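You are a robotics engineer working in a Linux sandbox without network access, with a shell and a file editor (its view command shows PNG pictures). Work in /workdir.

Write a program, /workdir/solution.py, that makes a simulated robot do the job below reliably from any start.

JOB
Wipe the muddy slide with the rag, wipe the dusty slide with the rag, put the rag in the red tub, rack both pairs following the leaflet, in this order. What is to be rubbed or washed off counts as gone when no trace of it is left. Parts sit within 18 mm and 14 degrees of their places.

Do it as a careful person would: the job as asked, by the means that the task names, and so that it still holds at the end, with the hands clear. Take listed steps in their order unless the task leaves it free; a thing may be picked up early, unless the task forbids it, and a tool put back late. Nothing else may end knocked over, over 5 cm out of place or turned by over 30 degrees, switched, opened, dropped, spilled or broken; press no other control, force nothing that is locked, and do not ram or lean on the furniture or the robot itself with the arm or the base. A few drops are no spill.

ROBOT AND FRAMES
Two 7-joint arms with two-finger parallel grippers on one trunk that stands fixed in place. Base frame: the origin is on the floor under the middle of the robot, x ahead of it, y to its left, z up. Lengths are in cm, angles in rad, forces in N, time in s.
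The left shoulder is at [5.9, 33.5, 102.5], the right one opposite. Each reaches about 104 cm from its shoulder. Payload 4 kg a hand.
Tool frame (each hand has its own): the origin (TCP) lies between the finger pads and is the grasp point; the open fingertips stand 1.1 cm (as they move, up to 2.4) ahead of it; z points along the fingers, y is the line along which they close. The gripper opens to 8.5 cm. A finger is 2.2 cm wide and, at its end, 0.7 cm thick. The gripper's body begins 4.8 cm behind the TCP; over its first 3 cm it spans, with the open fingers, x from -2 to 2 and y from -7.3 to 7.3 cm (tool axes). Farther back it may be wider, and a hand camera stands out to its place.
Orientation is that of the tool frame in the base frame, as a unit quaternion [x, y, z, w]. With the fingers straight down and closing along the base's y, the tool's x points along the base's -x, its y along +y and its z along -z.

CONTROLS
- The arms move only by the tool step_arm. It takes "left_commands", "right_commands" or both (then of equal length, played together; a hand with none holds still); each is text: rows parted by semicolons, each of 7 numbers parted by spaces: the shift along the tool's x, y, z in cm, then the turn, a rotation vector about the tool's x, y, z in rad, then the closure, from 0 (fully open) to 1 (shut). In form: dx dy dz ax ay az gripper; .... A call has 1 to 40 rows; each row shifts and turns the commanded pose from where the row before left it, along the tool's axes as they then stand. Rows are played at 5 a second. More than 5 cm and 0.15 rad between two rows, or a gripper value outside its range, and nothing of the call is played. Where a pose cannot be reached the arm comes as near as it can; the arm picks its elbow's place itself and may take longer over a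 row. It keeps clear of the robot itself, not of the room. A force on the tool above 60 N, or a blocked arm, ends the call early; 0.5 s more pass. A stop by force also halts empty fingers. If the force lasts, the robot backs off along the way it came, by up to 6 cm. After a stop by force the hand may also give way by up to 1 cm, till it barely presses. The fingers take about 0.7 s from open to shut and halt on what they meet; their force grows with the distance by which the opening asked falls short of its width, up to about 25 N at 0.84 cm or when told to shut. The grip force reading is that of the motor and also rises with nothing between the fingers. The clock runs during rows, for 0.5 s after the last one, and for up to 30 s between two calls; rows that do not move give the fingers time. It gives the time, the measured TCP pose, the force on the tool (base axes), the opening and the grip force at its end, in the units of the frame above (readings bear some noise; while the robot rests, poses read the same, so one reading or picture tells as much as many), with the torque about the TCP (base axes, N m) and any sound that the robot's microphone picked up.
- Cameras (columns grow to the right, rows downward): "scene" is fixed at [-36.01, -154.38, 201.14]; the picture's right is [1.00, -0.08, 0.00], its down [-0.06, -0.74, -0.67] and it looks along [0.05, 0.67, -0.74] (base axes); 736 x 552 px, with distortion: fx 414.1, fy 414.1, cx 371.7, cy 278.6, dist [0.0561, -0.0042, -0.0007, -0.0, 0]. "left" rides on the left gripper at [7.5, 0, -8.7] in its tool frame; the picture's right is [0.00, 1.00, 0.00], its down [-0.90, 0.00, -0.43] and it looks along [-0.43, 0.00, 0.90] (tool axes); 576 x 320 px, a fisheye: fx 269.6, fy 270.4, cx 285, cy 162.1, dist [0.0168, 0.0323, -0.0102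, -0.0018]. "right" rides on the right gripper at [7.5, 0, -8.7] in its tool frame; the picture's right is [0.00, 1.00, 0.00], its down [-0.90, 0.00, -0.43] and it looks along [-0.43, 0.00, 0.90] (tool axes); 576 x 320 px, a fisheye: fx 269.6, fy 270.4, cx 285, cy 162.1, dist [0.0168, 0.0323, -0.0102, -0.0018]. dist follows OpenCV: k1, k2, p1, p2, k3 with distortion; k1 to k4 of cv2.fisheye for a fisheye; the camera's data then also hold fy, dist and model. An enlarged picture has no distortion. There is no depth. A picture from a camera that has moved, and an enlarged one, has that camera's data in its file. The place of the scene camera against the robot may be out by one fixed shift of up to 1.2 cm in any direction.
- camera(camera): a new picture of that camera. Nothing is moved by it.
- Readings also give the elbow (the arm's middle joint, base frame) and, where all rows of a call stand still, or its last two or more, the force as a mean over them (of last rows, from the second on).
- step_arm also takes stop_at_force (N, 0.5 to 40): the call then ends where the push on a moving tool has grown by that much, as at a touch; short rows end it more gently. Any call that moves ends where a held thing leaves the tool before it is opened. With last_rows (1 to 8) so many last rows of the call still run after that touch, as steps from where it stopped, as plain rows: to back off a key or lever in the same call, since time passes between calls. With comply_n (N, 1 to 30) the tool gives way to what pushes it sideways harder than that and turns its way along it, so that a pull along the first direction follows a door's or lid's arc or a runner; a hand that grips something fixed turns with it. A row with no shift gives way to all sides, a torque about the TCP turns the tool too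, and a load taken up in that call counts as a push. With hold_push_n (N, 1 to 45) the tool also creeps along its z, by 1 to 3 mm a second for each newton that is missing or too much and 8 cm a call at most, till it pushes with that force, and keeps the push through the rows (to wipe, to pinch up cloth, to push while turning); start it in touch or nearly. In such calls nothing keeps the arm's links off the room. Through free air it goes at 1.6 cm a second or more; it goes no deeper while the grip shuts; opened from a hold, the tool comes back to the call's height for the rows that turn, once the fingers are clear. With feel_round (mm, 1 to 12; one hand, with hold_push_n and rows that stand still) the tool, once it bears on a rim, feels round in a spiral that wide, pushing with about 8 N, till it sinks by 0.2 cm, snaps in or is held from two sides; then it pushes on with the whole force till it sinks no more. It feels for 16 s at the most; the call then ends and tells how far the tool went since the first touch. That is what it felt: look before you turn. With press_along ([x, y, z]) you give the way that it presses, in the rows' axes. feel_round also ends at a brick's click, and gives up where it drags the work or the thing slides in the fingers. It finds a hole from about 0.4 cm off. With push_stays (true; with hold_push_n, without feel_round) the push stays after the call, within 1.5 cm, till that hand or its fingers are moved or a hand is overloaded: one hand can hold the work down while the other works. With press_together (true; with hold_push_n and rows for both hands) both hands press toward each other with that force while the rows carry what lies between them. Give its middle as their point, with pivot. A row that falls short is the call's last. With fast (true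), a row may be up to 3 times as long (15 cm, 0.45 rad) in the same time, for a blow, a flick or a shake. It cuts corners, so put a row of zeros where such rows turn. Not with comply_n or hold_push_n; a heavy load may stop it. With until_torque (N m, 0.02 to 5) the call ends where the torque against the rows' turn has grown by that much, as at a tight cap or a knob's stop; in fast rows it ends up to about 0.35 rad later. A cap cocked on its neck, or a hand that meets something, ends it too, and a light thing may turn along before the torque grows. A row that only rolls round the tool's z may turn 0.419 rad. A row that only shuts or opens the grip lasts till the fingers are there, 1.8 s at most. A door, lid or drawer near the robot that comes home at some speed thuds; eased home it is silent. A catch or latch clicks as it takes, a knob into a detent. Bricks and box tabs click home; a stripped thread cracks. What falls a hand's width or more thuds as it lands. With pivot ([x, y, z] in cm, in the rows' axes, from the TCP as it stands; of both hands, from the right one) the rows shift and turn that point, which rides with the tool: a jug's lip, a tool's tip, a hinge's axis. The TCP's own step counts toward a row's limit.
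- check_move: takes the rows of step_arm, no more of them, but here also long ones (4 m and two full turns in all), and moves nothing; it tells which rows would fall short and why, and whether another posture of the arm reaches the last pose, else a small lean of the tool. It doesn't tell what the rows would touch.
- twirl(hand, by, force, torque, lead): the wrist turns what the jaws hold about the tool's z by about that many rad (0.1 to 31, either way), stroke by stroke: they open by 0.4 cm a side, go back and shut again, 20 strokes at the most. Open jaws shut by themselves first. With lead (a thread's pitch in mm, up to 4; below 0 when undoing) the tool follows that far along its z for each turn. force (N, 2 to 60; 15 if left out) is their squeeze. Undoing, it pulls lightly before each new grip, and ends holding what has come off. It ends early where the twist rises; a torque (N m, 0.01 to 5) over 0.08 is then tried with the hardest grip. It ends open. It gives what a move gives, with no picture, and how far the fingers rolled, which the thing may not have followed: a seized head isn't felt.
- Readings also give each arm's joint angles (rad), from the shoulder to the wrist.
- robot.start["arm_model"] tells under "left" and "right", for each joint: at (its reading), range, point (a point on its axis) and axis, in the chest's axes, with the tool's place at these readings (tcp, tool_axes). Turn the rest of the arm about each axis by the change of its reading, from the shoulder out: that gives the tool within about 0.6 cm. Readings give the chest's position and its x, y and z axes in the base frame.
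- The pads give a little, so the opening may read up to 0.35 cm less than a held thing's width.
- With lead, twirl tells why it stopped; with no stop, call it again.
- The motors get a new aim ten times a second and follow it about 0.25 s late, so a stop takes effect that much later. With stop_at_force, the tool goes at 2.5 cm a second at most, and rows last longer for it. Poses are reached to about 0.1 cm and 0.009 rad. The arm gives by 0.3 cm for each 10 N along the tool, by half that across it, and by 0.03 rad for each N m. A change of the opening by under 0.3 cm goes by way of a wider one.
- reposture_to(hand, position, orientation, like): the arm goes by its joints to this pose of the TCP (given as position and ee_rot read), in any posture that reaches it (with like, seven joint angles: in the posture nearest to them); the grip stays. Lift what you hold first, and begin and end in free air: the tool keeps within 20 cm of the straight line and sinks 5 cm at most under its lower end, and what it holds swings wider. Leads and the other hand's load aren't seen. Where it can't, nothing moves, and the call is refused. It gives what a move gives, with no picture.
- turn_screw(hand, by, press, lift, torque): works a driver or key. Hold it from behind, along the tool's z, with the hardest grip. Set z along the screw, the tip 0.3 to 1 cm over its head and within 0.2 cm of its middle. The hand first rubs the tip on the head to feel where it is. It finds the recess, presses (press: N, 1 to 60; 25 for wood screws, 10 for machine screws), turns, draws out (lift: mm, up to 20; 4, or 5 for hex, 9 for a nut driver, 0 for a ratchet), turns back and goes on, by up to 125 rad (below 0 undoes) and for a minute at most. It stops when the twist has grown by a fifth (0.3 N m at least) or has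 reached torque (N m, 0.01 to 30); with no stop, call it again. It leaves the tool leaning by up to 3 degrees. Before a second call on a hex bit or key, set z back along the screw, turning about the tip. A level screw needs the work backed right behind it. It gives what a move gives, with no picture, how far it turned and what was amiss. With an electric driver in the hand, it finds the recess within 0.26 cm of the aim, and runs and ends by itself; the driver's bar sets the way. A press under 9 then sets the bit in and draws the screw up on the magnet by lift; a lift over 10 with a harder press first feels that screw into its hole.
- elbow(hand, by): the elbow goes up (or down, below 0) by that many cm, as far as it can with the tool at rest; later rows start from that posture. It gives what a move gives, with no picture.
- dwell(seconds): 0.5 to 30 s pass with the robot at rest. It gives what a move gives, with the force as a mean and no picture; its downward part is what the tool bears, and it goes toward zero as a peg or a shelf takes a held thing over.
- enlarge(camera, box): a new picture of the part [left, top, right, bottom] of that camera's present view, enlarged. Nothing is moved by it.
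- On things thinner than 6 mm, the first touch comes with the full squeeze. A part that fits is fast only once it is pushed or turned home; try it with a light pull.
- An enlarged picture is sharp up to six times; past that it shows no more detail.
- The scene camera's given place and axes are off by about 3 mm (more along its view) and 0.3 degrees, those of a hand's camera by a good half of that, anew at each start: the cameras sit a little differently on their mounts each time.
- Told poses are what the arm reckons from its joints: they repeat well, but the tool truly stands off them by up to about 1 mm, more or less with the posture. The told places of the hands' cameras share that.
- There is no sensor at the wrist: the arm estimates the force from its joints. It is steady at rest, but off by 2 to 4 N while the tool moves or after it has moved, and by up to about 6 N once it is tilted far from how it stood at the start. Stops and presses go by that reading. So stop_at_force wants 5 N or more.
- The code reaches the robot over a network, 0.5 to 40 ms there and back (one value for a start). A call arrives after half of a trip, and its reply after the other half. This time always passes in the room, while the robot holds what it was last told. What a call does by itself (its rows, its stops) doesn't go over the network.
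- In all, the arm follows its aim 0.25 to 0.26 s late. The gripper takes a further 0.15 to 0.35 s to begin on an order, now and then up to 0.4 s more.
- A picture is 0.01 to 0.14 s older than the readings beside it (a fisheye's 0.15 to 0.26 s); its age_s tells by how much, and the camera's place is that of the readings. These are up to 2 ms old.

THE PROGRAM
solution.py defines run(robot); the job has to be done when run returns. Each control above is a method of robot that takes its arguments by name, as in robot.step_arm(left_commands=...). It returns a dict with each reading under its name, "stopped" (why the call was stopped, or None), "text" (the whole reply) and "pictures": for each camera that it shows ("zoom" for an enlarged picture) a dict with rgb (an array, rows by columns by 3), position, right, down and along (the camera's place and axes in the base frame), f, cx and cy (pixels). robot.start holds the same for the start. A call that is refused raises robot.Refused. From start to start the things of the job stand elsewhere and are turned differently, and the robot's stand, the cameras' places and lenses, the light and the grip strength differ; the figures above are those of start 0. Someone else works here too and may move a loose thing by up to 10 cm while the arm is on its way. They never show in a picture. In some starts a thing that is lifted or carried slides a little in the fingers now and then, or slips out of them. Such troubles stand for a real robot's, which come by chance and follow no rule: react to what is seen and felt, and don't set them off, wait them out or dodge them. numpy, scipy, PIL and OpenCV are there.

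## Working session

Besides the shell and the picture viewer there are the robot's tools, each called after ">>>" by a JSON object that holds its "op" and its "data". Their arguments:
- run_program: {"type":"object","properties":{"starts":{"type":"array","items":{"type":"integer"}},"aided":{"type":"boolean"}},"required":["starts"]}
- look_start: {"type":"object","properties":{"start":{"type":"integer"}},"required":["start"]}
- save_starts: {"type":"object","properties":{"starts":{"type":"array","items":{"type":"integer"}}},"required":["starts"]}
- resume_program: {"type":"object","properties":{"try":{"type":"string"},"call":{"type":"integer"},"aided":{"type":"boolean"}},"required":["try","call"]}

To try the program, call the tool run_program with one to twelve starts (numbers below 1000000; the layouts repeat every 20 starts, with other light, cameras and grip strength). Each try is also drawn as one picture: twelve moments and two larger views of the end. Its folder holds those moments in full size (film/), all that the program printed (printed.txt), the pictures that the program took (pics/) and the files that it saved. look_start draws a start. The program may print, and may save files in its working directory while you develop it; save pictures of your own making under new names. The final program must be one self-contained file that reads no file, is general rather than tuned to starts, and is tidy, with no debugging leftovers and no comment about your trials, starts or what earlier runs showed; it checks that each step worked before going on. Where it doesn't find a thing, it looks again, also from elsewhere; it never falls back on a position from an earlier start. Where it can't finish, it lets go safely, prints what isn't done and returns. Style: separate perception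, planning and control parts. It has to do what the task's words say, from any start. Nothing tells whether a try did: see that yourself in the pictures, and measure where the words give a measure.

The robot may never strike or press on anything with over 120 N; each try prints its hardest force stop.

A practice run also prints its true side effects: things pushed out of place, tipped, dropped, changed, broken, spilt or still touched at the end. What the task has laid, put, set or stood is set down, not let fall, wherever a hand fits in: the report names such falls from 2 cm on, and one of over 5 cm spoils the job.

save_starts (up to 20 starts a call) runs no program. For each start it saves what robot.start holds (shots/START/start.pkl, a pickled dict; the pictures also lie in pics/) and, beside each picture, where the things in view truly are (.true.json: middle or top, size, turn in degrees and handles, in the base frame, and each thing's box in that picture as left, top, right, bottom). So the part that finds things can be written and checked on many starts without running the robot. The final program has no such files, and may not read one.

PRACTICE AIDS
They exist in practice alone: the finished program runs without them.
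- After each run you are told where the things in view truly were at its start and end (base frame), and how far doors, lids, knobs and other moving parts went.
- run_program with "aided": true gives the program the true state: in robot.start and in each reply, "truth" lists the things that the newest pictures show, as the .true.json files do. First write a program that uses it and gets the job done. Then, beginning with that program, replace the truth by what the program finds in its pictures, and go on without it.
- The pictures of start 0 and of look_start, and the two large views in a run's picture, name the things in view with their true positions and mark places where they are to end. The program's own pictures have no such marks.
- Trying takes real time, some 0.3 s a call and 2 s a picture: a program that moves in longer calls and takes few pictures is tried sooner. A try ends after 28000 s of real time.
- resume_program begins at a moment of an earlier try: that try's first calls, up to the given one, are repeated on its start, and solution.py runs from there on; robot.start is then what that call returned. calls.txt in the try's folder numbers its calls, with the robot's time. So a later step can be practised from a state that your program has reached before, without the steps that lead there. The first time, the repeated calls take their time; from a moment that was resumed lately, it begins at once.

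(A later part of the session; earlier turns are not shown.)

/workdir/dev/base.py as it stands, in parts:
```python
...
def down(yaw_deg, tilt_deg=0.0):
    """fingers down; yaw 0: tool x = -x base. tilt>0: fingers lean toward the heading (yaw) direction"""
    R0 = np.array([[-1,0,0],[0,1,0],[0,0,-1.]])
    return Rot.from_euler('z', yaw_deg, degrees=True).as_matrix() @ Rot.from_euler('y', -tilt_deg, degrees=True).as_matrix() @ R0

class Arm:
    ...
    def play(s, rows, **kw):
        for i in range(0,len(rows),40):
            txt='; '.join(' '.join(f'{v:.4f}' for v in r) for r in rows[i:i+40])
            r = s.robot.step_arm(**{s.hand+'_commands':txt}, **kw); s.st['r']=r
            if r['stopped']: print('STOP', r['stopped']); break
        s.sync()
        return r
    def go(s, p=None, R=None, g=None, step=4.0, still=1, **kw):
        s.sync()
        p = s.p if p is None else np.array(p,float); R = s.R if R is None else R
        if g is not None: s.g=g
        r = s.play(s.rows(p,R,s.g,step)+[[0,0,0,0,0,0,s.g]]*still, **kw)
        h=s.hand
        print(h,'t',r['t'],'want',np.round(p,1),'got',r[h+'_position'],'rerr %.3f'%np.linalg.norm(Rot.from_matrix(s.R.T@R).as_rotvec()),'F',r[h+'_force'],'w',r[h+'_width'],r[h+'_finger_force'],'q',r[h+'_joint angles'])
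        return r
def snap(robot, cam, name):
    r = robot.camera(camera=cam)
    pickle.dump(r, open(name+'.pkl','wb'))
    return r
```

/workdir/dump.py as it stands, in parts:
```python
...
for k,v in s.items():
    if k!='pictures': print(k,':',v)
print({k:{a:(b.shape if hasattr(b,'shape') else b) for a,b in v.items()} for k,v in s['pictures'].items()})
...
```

View /workdir/pics/leaf.png

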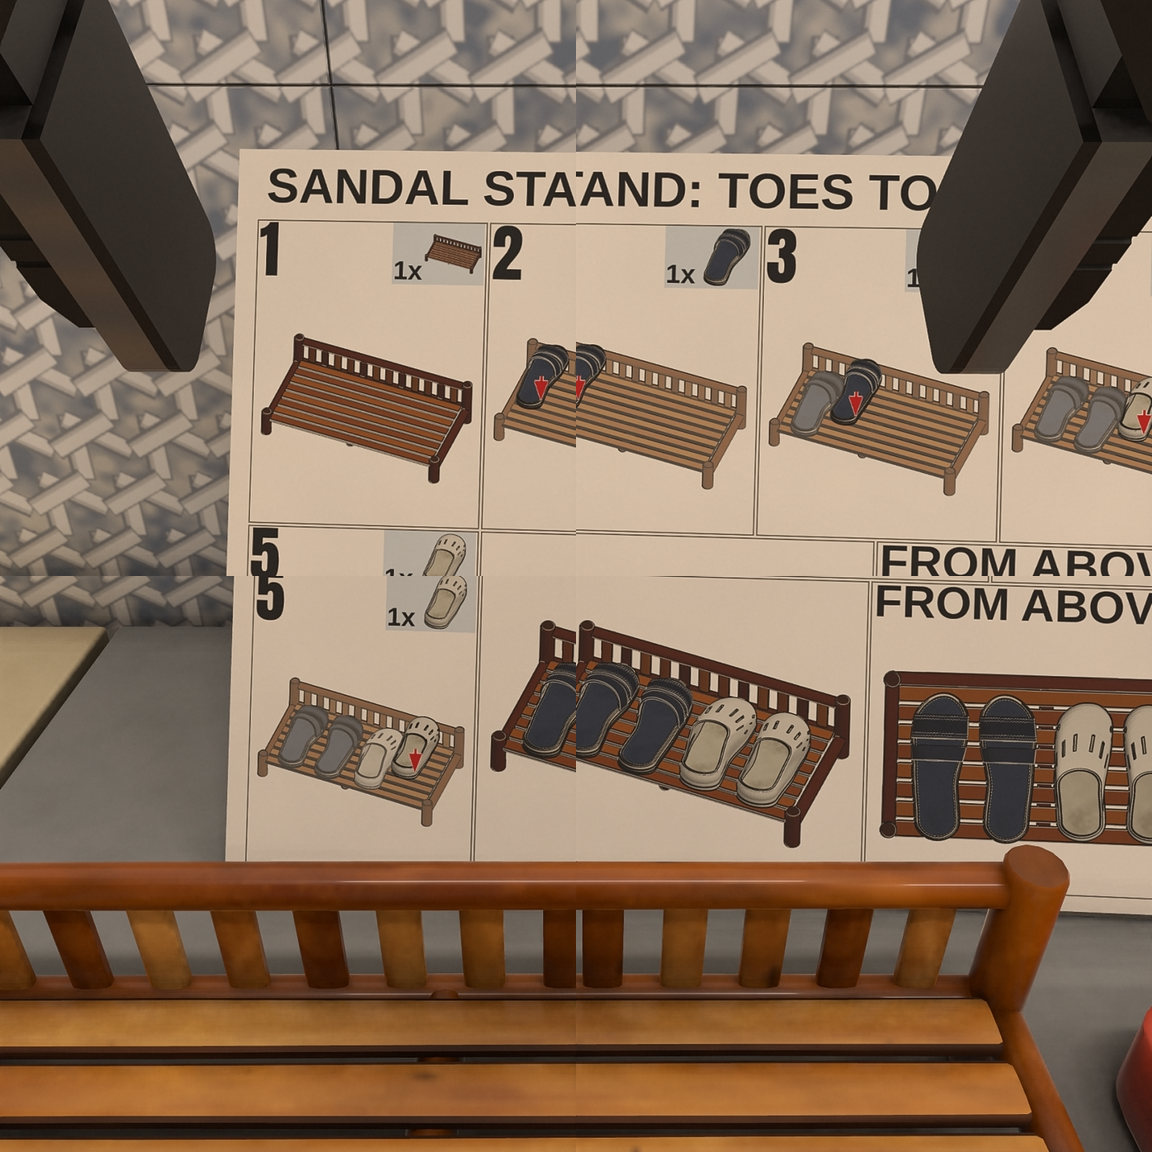

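View /workdir/pics/v.png

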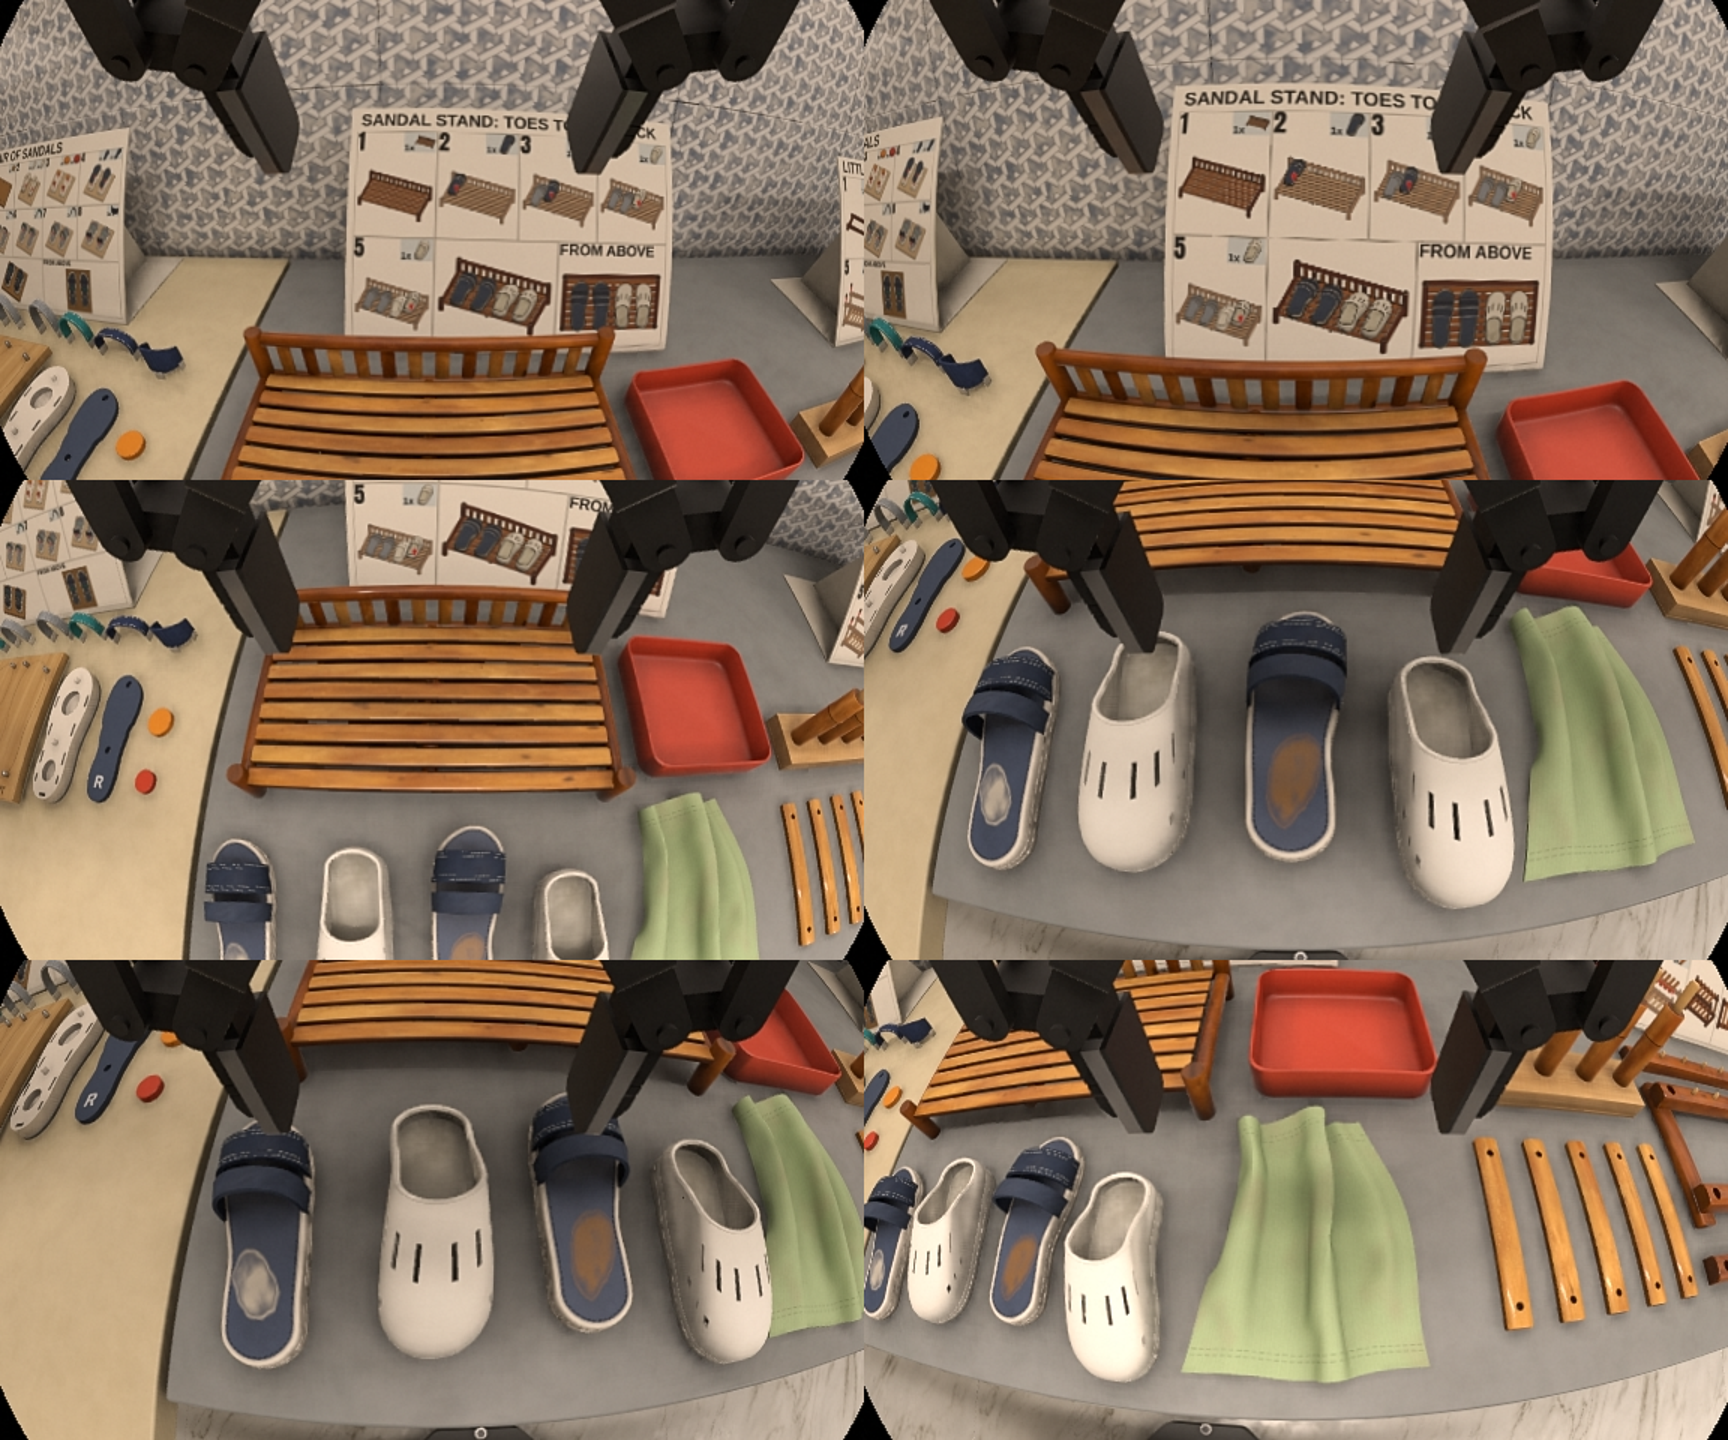

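```bash
cd /workdir; cat dev/base.py > solution.py; cat >> solution.py <<'E'
def campose(cam, target, yaw):
    """tool pose so that camera at cam looks at target; camera 'down' direction points along heading/up"""
    cam=np.array(cam,float); al=np.array(target,float)-cam; al/=np.linalg.norm(al)
    right=np.array([-np.sin(np.radians(yaw)),np.cos(np.radians(yaw)),0]); right-=al*(al@right); right/=np.linalg.norm(right)
    dn=np.cross(al,right)
    C=np.array([[0,1,0],[-0.9022,0,-0.4314],[-0.4314,0,0.9022]]).T
    R=np.c_[right,dn,al]@C.T
    R=Rot.from_matrix(R).as_matrix()
    return cam-R@np.array([7.5,0,-8.8]),R
def zoom(robot,cam,name,box):
    r=robot.enlarge(camera=cam,box=box); pickle.dump(r,open(name+'.pkl','wb'))
def cb(h,cx=288,cy=160): return [cx-h,cy-h,cx+h,cy+h]
def run(robot):
    st={'r':robot.start}
    L=Arm(robot,'left',st); R=Arm(robot,'right',st)
    r=L.go([45,52,104])
    R.go(*campose([62,-17,100],[88,-17,84],0))
    snap(robot,'right','a')
    zoom(robot,'right','leaf1',cb(70))
    zoom(robot,'right','leaf1b',cb(130))
    R.go(*campose([64,-6,108],[94,-6,96],0))
    zoom(robot,'right','leaf2',cb(130))
    zoom(robot,'right','leaf3',[288,150,388,250])
    zoom(robot,'right','leaf4',[188,150,288,250])
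    R.go(*campose([60,3.5,122],[66,3.5,78],0))
    zoom(robot,'right','rack',cb(150))
    for n,(x,y) in dict(dusty=(43.2,20.9),lclog=(43.7,9.9),muddy=(45.4,0.1),rclog=(41.6,-9.2),rag=(45.2,-23.6)).items():
        R.go(*campose([x,y,110],[x,y,74],0))
        zoom(robot,'right',n+'_top',cb(90))
    R.go(*campose([20,-23,100],[45,-23,75],0))
    for n,(x,y) in dict(rag=(45.2,-23.6),rclog=(41.6,-9.2),muddy=(45.4,0.1)).items():
        R.go(*campose([24,y,88],[x,y,76],0))
        zoom(robot,'right',n+'_back',cb(100))
    R.go([40,-20,100],down(0))
    R.go(*campose([42,-36,100],[42,-9,77],90))
    R.go(*campose([42,-36,84],[42,-9,77],90))
    zoom(robot,'right','rclog_side',cb(110))
    R.go([40,-25,105])
    L.go(*campose([43,46,100],[43,21,77],-90))
    L.go(*campose([40.2,46,84],[43.2,21,77],-83))
    zoom(robot,'left','dusty_side',cb(110))
E
```

```text
(no output)
```

>>> {"op": "run_program", "data": {"starts": [5], "aided": true}}

```text
start 5: the program ran to its end; ended at 36 s after 36 calls; force stops 0; side effects: none; picture: runs/004_start5/film.png
truly, at the start (base frame, cm): rag middle [45.2, -23.6, 74.6], its own corners [[34.7, -14.5, 74.1], [35.0, -32.3, 74.1], [55.9, -28.2, 74.1], [55.1, -18.1, 74.1]], 74% lying open; muddy slide middle [45.4, 0.1, 76.8], turned -2.0 degrees; dusty slide middle [43.2, 20.9, 76.8], turned 7.0 degrees; tub top [66.5, -27.0, 74.4], turned -90.0 degrees; left small clog middle [43.7, 9.9, 76.6], turned -178.0 degrees; right small clog middle [41.6, -9.2, 76.6], turned -178.0 degrees; heel cushion middle [57.0, 36.3, 74.4], turned 90.0 degrees; bamboo post middle [62.0, -42.6, 82.9], turned -90.0 degrees; red tub middle [66.5, -27.0, 76.0], turned -90.0 degrees; ball cushion middle [64.5, 36.3, 74.4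], turned 90.0 degrees; bamboo slat middle [45.6, -39.9, 74.4], turned -90.0 degrees; right footbed middle [62.6, 43.8, 74.4], turned 0.0 degrees; bamboo post middle [62.0, -48.2, 82.9], turned -90.0 degrees; bamboo sandal stand middle [66.0, 3.5, 79.0], turned -90.0 degrees; bamboo slat middle [45.7, -45.2, 74.4], turned -90.0 degrees; right sandal sole middle [62.5, 53.2, 75.4], turned 0.0 degrees
truly, at the end (base frame, cm): rag middle [45.2, -23.6, 74.6], its own corners [[34.7, -14.5, 74.1], [35.0, -32.3, 74.1], [55.9, -28.2, 74.1], [55.1, -18.1, 74.1]], 74% lying open; muddy slide middle [45.4, 0.1, 76.8], turned -2.0 degrees; dusty slide middle [43.2, 20.9, 76.8], turned 7.0 degrees; tub top [66.5, -27.0, 74.4], turned -90.0 degrees; left small clog middle [43.7, 9.9, 76.6], turned -178.0 degrees; right small clog middle [41.6, -9.2, 76.6], turned -178.0 degrees; heel cushion middle [57.0, 36.3, 74.4], turned 90.0 degrees; right footbed middle [62.6, 43.8, 74.4], turned 0.0 degrees; ball cushion middle [64.5, 36.3, 74.4], turned 90.0 degrees; right sandal sole middle [62.5, 53.2, 75.4], turned 0.0 degrees; bamboo slat middle [45.6, -39.9, 74.4], turned -90.0 degrees; bamboo post middle [62.0, -42.6, 82.9], turned -90.0 degrees; bamboo slat middle [45.7, -45.2, 74.4], turned -90.0 degrees; heel cup middle [76.3, 37.8, 76.5], turned 0.0 degrees; bamboo post middle [62.0, -48.2, 82.9], turned -90.0 degrees; red tub middle [66.5, -27.0, 76.0], turned -90.0 degrees
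right t 7.6 want [ 64.5   3.5 111.3] got [70.55, -1.84, 108.7] rerr 0.589 F [-1.5, -1.1, 0.7] w 8.51 0.1 q [0.499, 1.052, -0.468, 0.04, 0.599, 1.806, 2.676]
right t 8.7 want [46.2 20.9 98.8] got [69.09, -0.6, 108.05] rerr 0.693 F [-0.3, -0.6, -0.4] w 8.51 0.0 q [0.518, 1.056, -0.449, 0.042, 0.567, 1.833, 2.651]
right t 13.2 want [46.7  9.9 98.8] got [59.5, 3.91, 104.05] rerr 0.400 F [0.7, 0.0, -0.5] w 8.51 0.1 q [0.585, 1.121, -0.846, 0.021, 0.798, 2.037, 2.522]
right t 14.9 want [48.4  0.1 98.8] got [48.36, 0.07, 98.82] rerr 0.009 F [0.6, 0.5, -1.0] w 8.51 0.1 q [0.288, 1.061, -1.009, 0.674, 0.489, 1.948, 2.217]
right t 16.3 want [44.6 -9.2 98.8] got [44.56, -9.14, 98.75] rerr 0.005 F [0.7, 0.3, -0.8] w 8.51 0.1 q [-0.019, 0.929, -1.108, 1.122, 0.438, 1.773, 2.192]
right t 17.8 want [ 48.2 -23.6  98.8] got [48.13, -23.67, 98.83] rerr 0.006 F [-0.7, 1.1, -0.6] w 8.51 0.0 q [-0.3, 0.911, -1.11, 1.159, 0.504, 1.841, 2.445]
right t 20.0 want [ 30.  -23.   94.2] got [30.02, -23.03, 94.11] rerr 0.003 F [0.6, 0.0, 0.2] w 8.51 0.1 q [-1.243, 0.309, -2.077, 2.428, 0.777, 0.778, 1.773]
right t 21.5 want [ 35.2 -23.6  85.1] got [31.86, -23.08, 91.19] rerr 0.182 F [-0.4, -0.1, 0.8] w 8.51 0.1 q [-0.899, 0.269, -1.735, 2.529, 1.105, 0.648, 1.431]
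right t 23.7 want [34.9 -9.2 84.2] got [34.88, -9.22, 84.15] rerr 0.006 F [-0.6, 0.5, 0.4] w 8.51 0.1 q [0.367, 0.663, -0.969, 2.374, 1.557, 1.014, 0.611]
right t 25.0 want [35.2  0.1 85.1] got [35.11, 0.13, 85.21] rerr 0.006 F [0.0, -1.0, 1.5] w 8.51 0.0 q [0.6, 0.756, -0.927, 2.138, 1.489, 1.171, 0.651]
right t 27.4 want [ 40. -20. 100.] got [40.02, -20.01, 99.97] rerr 0.006 F [0.1, -0.7, 0.3] w 8.51 0.0 q [-0.565, 0.791, -1.691, 1.784, 0.789, 1.506, 1.904]
right t 30.6 want [ 42.  -25.6  95. ] got [41.77, -25.12, 95.34] rerr 0.117 F [0.3, 1.2, -0.5] w 8.51 0.0 q [-0.562, 1.656, -2.501, 1.969, 1.216, 2.049, 3.063]
right t 31.3 want [ 42.  -24.4  84.1] got [41.66, -25.03, 94.97] rerr 0.469 F [0.7, 0.8, -0.7] w 8.51 0.0 q [-0.569, 1.674, -2.505, 1.981, 1.22, 2.039, 3.065]
right t 32.6 want [ 40. -25. 105.] got [39.96, -25.0, 105.01] rerr 0.000 F [0.6, 0.1, -0.2] w 8.51 0.0 q [-0.613, 1.407, -2.524, 1.82, 1.031, 1.988, 3.06]
left t 34.8 want [43.  35.8 94.6] got [43.82, 42.36, 98.39] rerr 0.664 F [0.2, -0.1, 1.0] w 8.51 0.1 q [2.108, -1.463, 0.794, 1.803, 1.134, 2.053, 3.061]
left t 35.5 want [41.6 34.5 83.9] got [43.62, 41.76, 97.59] rerr 0.758 F [0.6, -0.8, 0.4] w 8.51 0.1 q [2.11, -1.508, 0.764, 1.838, 1.143, 2.046, 3.061]
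```

```bash
cd /workdir; cat > dev/mont.py <<'E'
import sys,pickle,numpy as np,cv2
# mont.py dir cols names...
d=sys.argv[1]; cols=int(sys.argv[2]); ims=[]
for n in sys.argv[3:]:
    if n.endswith('.png'): im=cv2.imread(f'{d}/{n}')[...,::-1]
    else: im=list(pickle.load(open(f'{d}/{n}.pkl','rb'))['pictures'].values())[-1]['rgb']
    im=np.ascontiguousarray(im[::-1,::-1]); cv2.putText(im,n,(4,14),0,0.5,(255,255,0),1); ims.append(im)
H=max(i.shape[0] for i in ims); W=max(i.shape[1] for i in ims)
rows=-(-len(ims)//cols); out=np.zeros((rows*H,cols*W,3),np.uint8)
for k,i in enumerate(ims): out[k//cols*H:k//cols*H+i.shape[0],k%cols*W:k%cols*W+i.shape[1]]=i
cv2.imwrite('/workdir/pics/v.png',out[...,::-1])
E
head -5 runs/004_start5/printed.txt; python dev/mont.py runs/004_start5 3 leaf1 leaf1b leaf2 leaf3 leaf4 rack; cp pics/v.png pics/v1.png;  python dev/mont.py runs/004_start5 3 muddy_top rclog_top rag_top muddy_back rclog_back rag_back rclog_side dusty_side
```

```text
left t 2.1 want [ 45.  52. 104.] got [44.99, 52.03, 104.01] rerr 0.002 F [1.4, 0.2, -0.2] w 8.51 0.1 q [1.906, -1.009, 1.253, 1.529, 0.995, 1.862, 2.669]
right t 4.0 want [ 73.1 -17.   96.7] got [73.01, -16.96, 96.63] rerr 0.005 F [-0.2, -0.1, 0.2] w 8.51 0.1 q [-0.024, 0.707, -0.597, 1.388, 0.887, 0.75, 2.238]
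right t 5.6 want [ 75.5  -6.  106.6] got [75.5, -6.09, 106.61] rerr 0.006 F [0.4, 0.2, 1.2] w 8.51 0.0 q [0.239, 0.695, -0.539, 1.147, 0.965, 0.892, 2.126]
right t 7.6 want [ 64.5   3.5 111.3] got [70.55, -1.84, 108.7] rerr 0.589 F [-1.5, -1.1, 0.7] w 8.51 0.1 q [0.499, 1.052, -0.468, 0.04, 0.599, 1.806, 2.676]
right t 8.7 want [46.2 20.9 98.8] got [69.09, -0.6, 108.05] rerr 0.693 F [-0.3, -0.6, -0.4] w 8.51 0.0 q [0.518, 1.056, -0.449, 0.042, 0.567, 1.833, 2.651]
```

View /workdir/pics/v1.png

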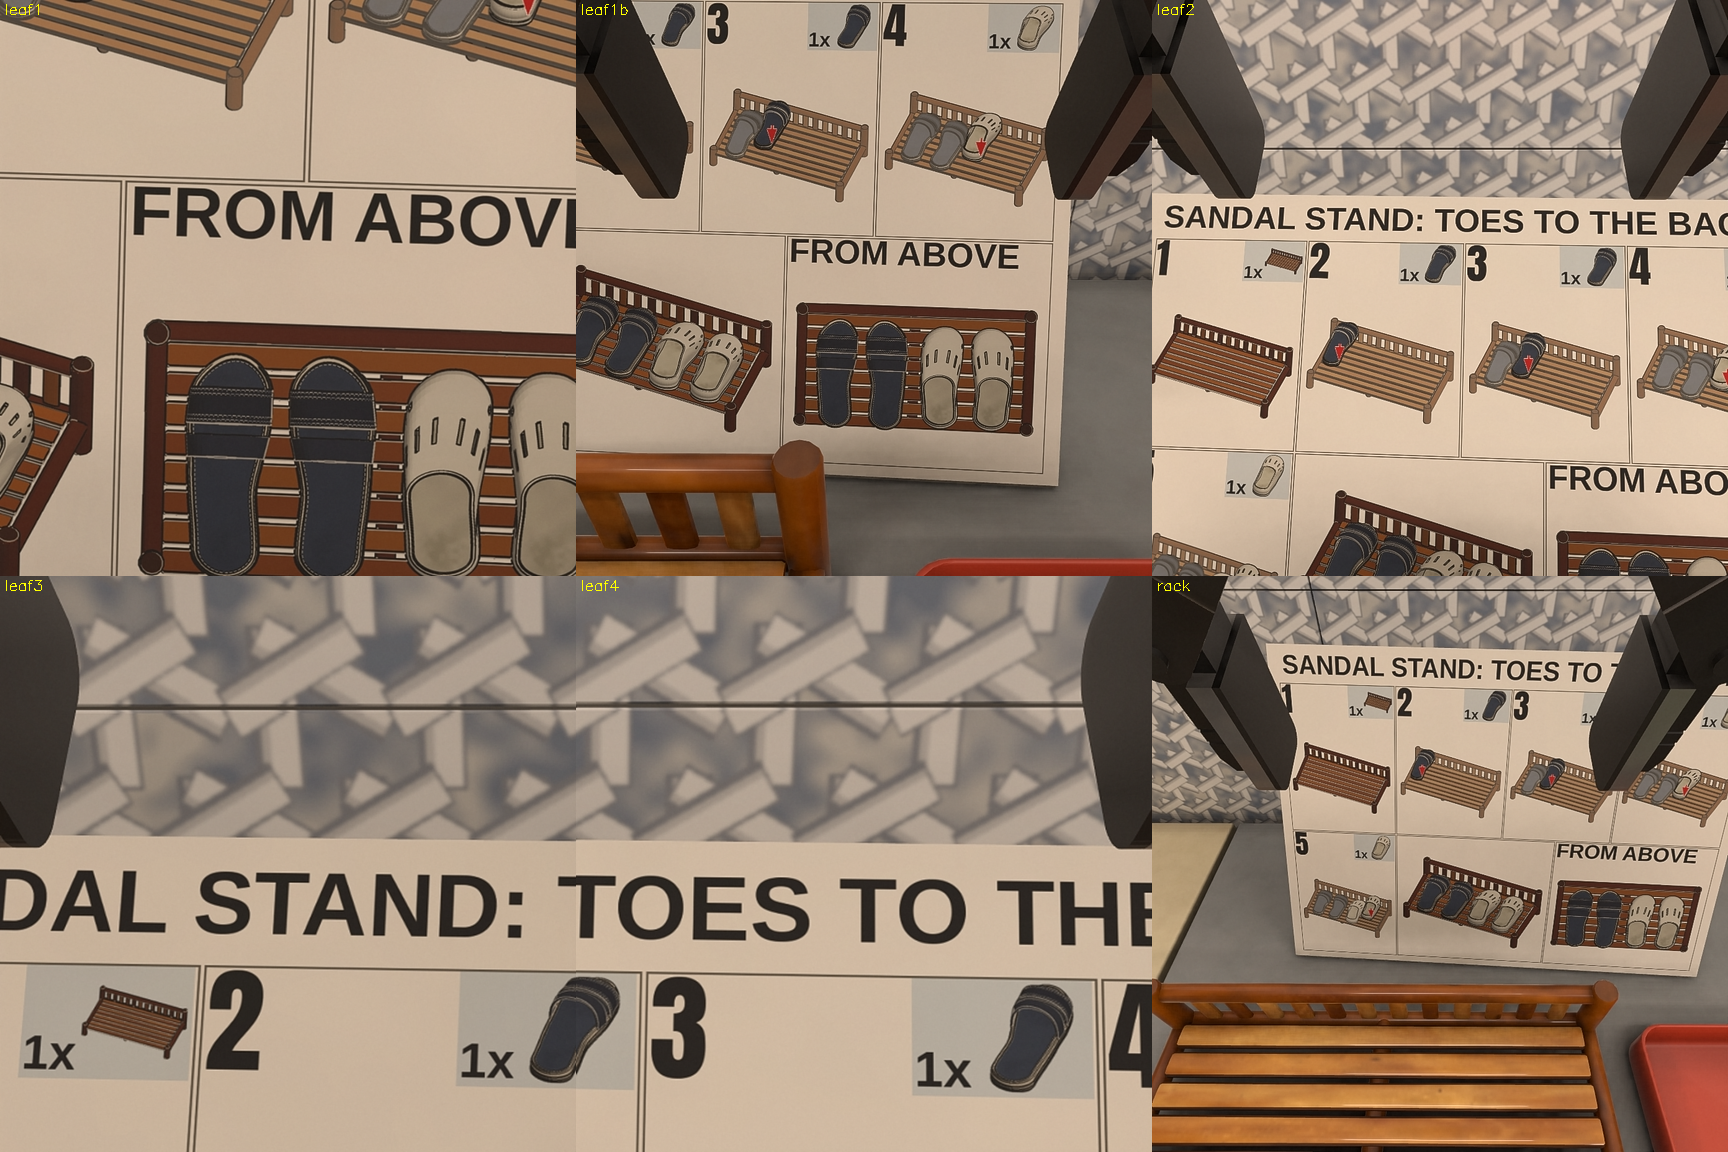

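View /workdir/pics/v.png

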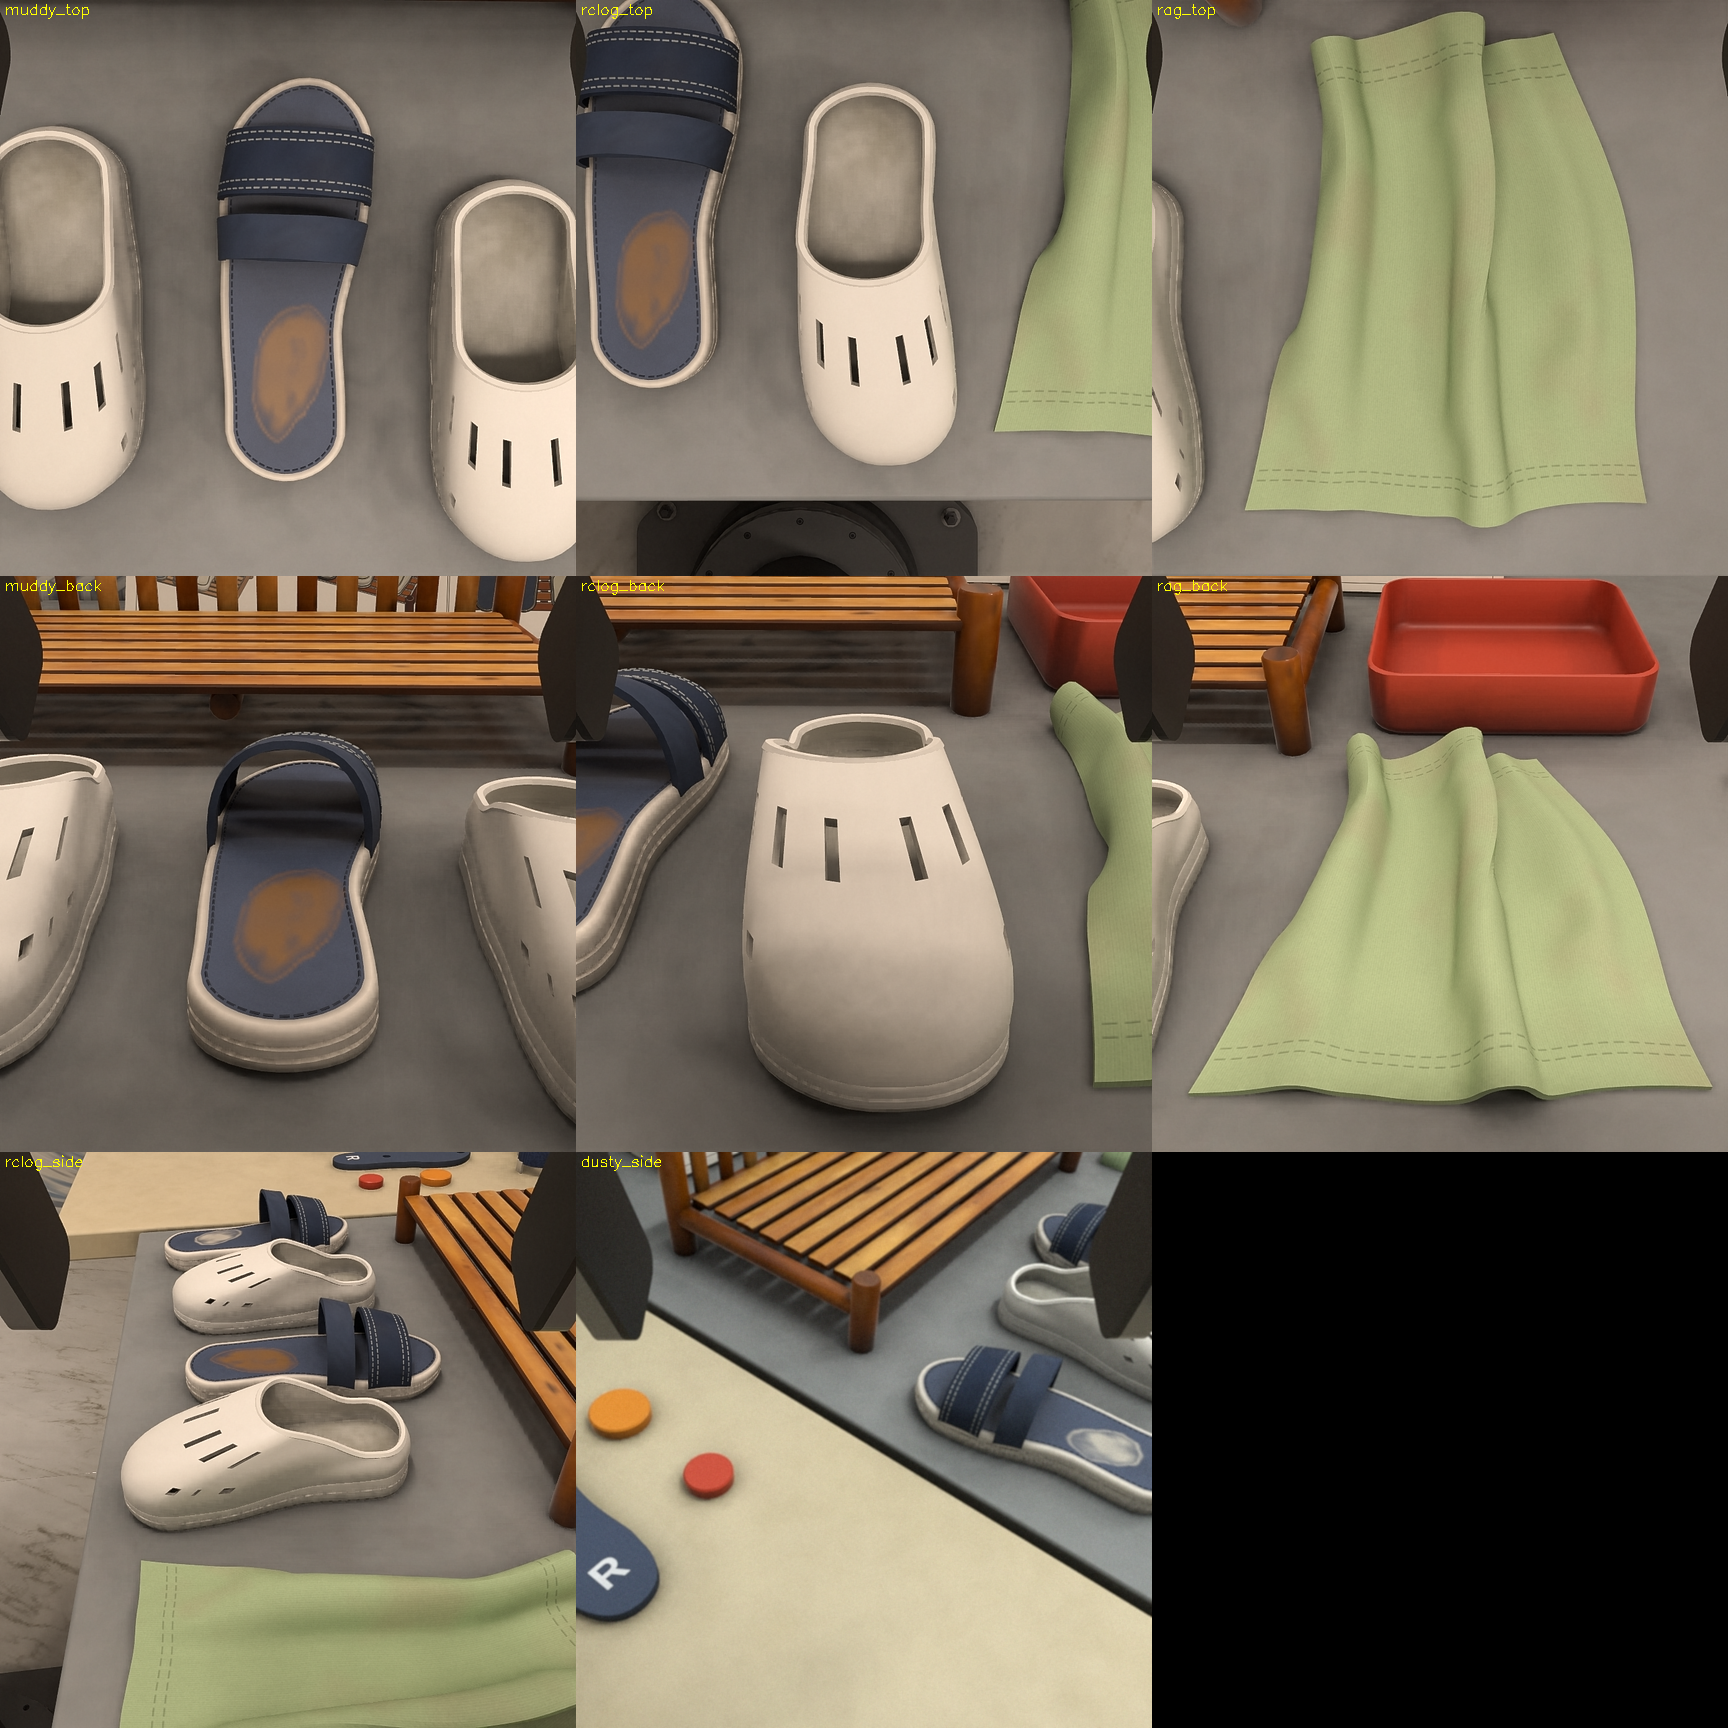

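```bash
cd /workdir; sed -n 22,26p runs/003_start5/printed.txt | cut -c1-700; cat > dev/leaf.py <<'E'
import pickle,numpy as np,cv2
im=pickle.load(open('runs/004_start5/leaf1b.pkl','rb'))['pictures']['zoom']['rgb'][::-1,::-1]
src=np.float32([[226.3,308.3],[455.3,316.3],[451.0,429.7],[223.5,420.7]])
S=30
dst=np.float32([[-17.8,-8.8],[17.8,-8.8],[17.8,8.8],[-17.8,8.8]])*S+[21*S,12*S]
H=cv2.getPerspectiveTransform(src,dst.astype(np.float32))
o=cv2.warpPerspective(np.ascontiguousarray(im),H,(42*S,24*S),flags=cv2.INTER_CUBIC)
for x in range(-20,21,2):
    cv2.line(o,((21+x)*S,0),((21+x)*S,24*S),(0,255,255),1); cv2.putText(o,str(x),((21+x)*S+2,12),0,0.45,(0,0,255))
for y in range(-10,11,2):
    cv2.line(o,(0,(12+y)*S),(42*S,(12+y)*S),(0,255,255),1); cv2.putText(o,str(-y),(2,(12+y)*S),0,0.45,(0,0,255))
cv2.imwrite('pics/v.png',o[...,::-1])
E
python dev/leaf.py
```

```text
chest axes: [[1.0, 0.0001, 0.0], [-0.0001, 1.0, 0.0], [0.0, 0.0, 1.0]] dict_keys(['stopped', 'text', 't', 'left_position', 'left_ee_rot', 'left_force', 'left_torque', 'left_width', 'left_finger_force', 'left_joint angles', 'left_elbow', 'right_position', 'right_ee_rot', 'right_force', 'right_torque', 'right_width', 'right_finger_force', 'right_joint angles', 'right_elbow', "left joints allow a turn about the tool's z of", 'chest position', 'chest axes', 'truth', 'pictures']) dict_keys([])
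right t 3.6 want [ 58.   3. 108.] got [57.99, 3.0, 108.04] rerr 0.003 F [-0.3, 0.8, 0.9] w 8.51 0.1 q [0.435, 0.552, -0.656, 1.297, 0.916, 1.154, 1.89]
taken [{'name': 'rag', 'centre': [45.2, -23.6, 74.6], 'corners': [[34.7, -14.5, 74.1], [35.0, -32.3, 74.1], [55.9, -28.2, 74.1], [55.0, -17.7, 75.2]], 'top_z': 76.4, 'own_corners': [[34.7, -14.5, 74.1], [35.0, -32.3, 74.1], [55.9, -28.2, 74.1], [55.1, -18.1, 74.1]], 'lies_open': 0.74}, {'name': 'muddy slide', 'centre': [45.4, 0.1, 76.8], 'size': [17.2, 6.6, 5.6], 'yaw': -2.0, 'tilt': 0, 'foot_top_z': [74.0, 79.6]}, {'name': 'dusty slide', 'centre': [43.2, 20.9, 76.8], 'size': [17.2, 6.6, 5.6], 'yaw': 7.0, 'tilt': 0, 'foot_top_z': [74.0, 79.6]}, {'name': 'tub', 'top': [66.5, -27.0, 74.4], 'size': [16.4, 15.4], 'yaw': -90.0}, {'name': 'left small clog', 'centre': [43.7, 9.9, 76.6], 'size': [16
right t 5.0 want [ 65.   0. 104.] got [65.02, -0.05, 103.94] rerr 0.004 F [0.5, -0.7, 1.0] w 8.51 0.0 q [0.339, 0.649, -0.625, 1.264, 0.946, 1.038, 1.969]
1.73 times; it has an f, cx and cy of its own {'position': array([ 5.3860e+01, -7.0000e-02,  1.0695e+02]), 'right': array([ 2.4e-03,  1.0e+00, -5.0e-04]), 'down': array([ 4.924e-01, -8.000e-04,  8.704e-01]), 'along': array([ 0.8704, -0.0023, -0.4925]), 'f': 466.4, 'cx': 287.8, 'cy': 293.0, 'age_s': 0.19, 'rgb': (576, 576, 3)}
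```

View /workdir/pics/v.png

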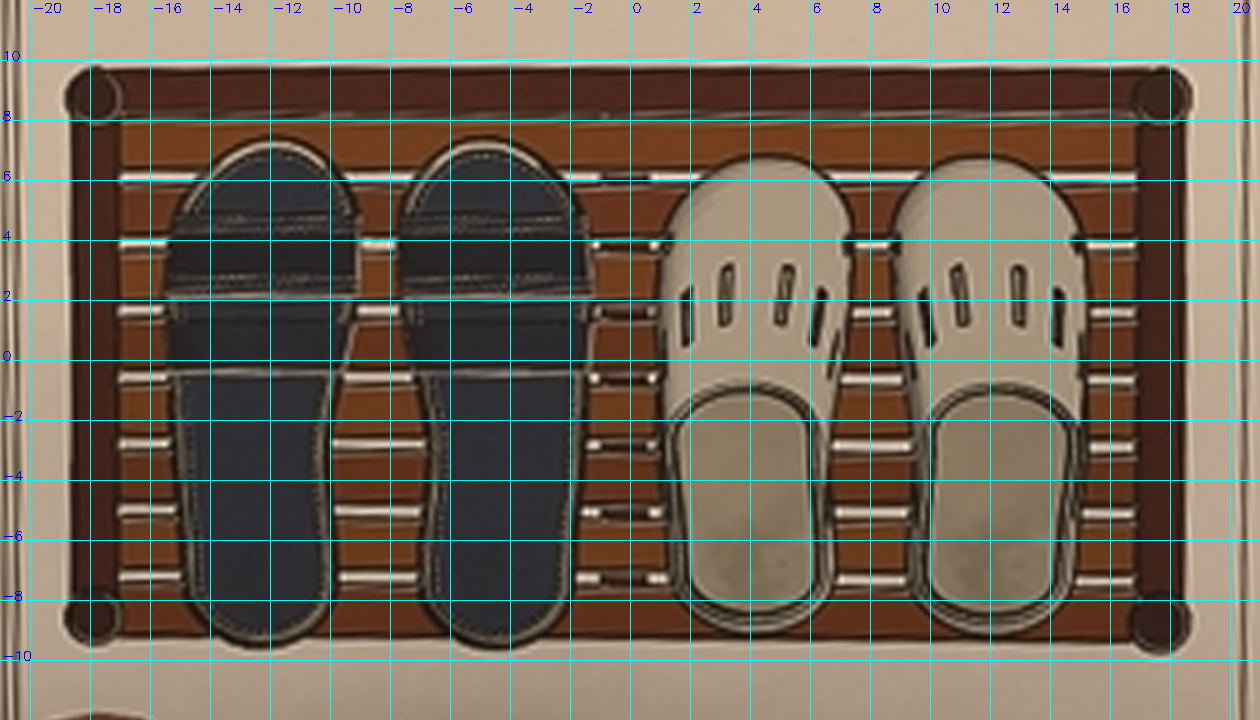

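```bash
cd /workdir; cat >> dev/base.py <<'E'
def campose(cam, target, yaw):
    cam=np.array(cam,float); al=np.array(target,float)-cam; al/=np.linalg.norm(al)
    right=np.array([-np.sin(np.radians(yaw)),np.cos(np.radians(yaw)),0]); right-=al*(al@right); right/=np.linalg.norm(right)
    dn=np.cross(al,right)
    C=np.array([[0,1,0],[-0.9022,0,-0.4314],[-0.4314,0,0.9022]]).T
    R=np.c_[right,dn,al]@C.T
    R=Rot.from_matrix(R).as_matrix()
    return cam-R@np.array([7.5,0,-8.8]),R
def zoom(robot,cam,name,box):
    r=robot.enlarge(camera=cam,box=[int(b) for b in box]); pickle.dump(r,open(name+'.pkl','wb')); return r
def cb(h,cx=288,cy=160): return [cx-h,cy-h,cx+h,cy+h]
SC={}
def szoom(robot,name,p,h=45):
    if 'c' not in SC: SC['c']=robot.start['pictures'].get('scene') or robot.camera(camera='scene')['pictures']['scene']
    c=SC['c']; d=np.array(p)-c['position']; x,y=d@c['right']/(d@c['along']),d@c['down']/(d@c['along'])
    k=1+c['dist'][0]*(x*x+y*y) if 'dist' in c else 1
    return zoom(robot,'scene',name,cb(h,c['cx']+c['f']*x*k,c['cy']+c['f']*y*k))
def tr(r,*names):
    for t in r['truth']:
        if t['name'] in names: print('   ',{k:v for k,v in t.items() if k not in('size','corners','box')})
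def T(r,name): return [t for t in r['truth'] if t['name']==name][0]
E
cat dev/base.py > solution.py; cat >> solution.py <<'E'
def run(robot):
    st={'r':robot.start}
    L=Arm(robot,'left',st); R=Arm(robot,'right',st)
    r=robot.check_move(right_commands='0 0 10 0 0 0 0; 0 0 0 0 0 3.0 0; -50 0 0 0 0 0 0'); print({k:v for k,v in r.items() if k!='truth'})
    r=robot.check_move(right_commands='0 0 10 0 0 0 0; 0 0 0 0 0 -3.0 0; -5 0 0 0 0 0 0'); print({k:v for k,v in r.items() if k!='truth'})
    r=L.go([38,16,92],down(-45,55))
    print(r['text'])
    R.go([45,-24.8,85],down(0,0),g=0.3)
    R.go([45,-24.8,77.5])
    R.go([45,-24.8,75],stop_at_force=6,step=0.3)
    r=R.play([[0,0,0,0,0,0,g] for g in (0.3,0.45,0.6,0.75,0.9,1,1,1,1)],hold_push_n=5); R.g=1; print(r['text'])
    r=snap(robot,'right','g1'); tr(r,'rag')
    R.go([45,-24.8,95])
    r=snap(robot,'right','g2'); tr(r,'rag')
    r=zoom(robot,'left','g3',[0,0,320,320])
    szoom(robot,'g4',[45,-24,85])
    R.go([41.3,-0.2,95])
    r=zoom(robot,'left','g5',[0,0,320,320]); tr(r,'rag')
    R.go([41.3,-0.2,82],step=2)
    r=zoom(robot,'left','g6',[0,0,320,320]); tr(r,'rag')
    R.go([41.3,-0.2,77],stop_at_force=6,step=0.3)
    r=zoom(robot,'left','g7',[0,0,320,320]); tr(r,'rag','muddy slide')
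    r=snap(robot,'right','g8')
    rows=[[0,0,0,0,0,0,1]]*2+[[1,0,0,0,0,0,1]]*2+([[-1,0,0,0,0,0,1]]*4+[[1,0,0,0,0,0,1]]*4)*3
    r=R.play(rows,hold_push_n=6); print(r['text'])
    r=snap(robot,'right','g9');tr(r,'rag','muddy slide')
    R.go([R.p[0],R.p[1],96])
    R.go([42,-20,96])
    r=zoom(robot,'left','g10',[0,0,320,320]); tr(r,'rag','muddy slide')
E
```

```text
(no output)
```

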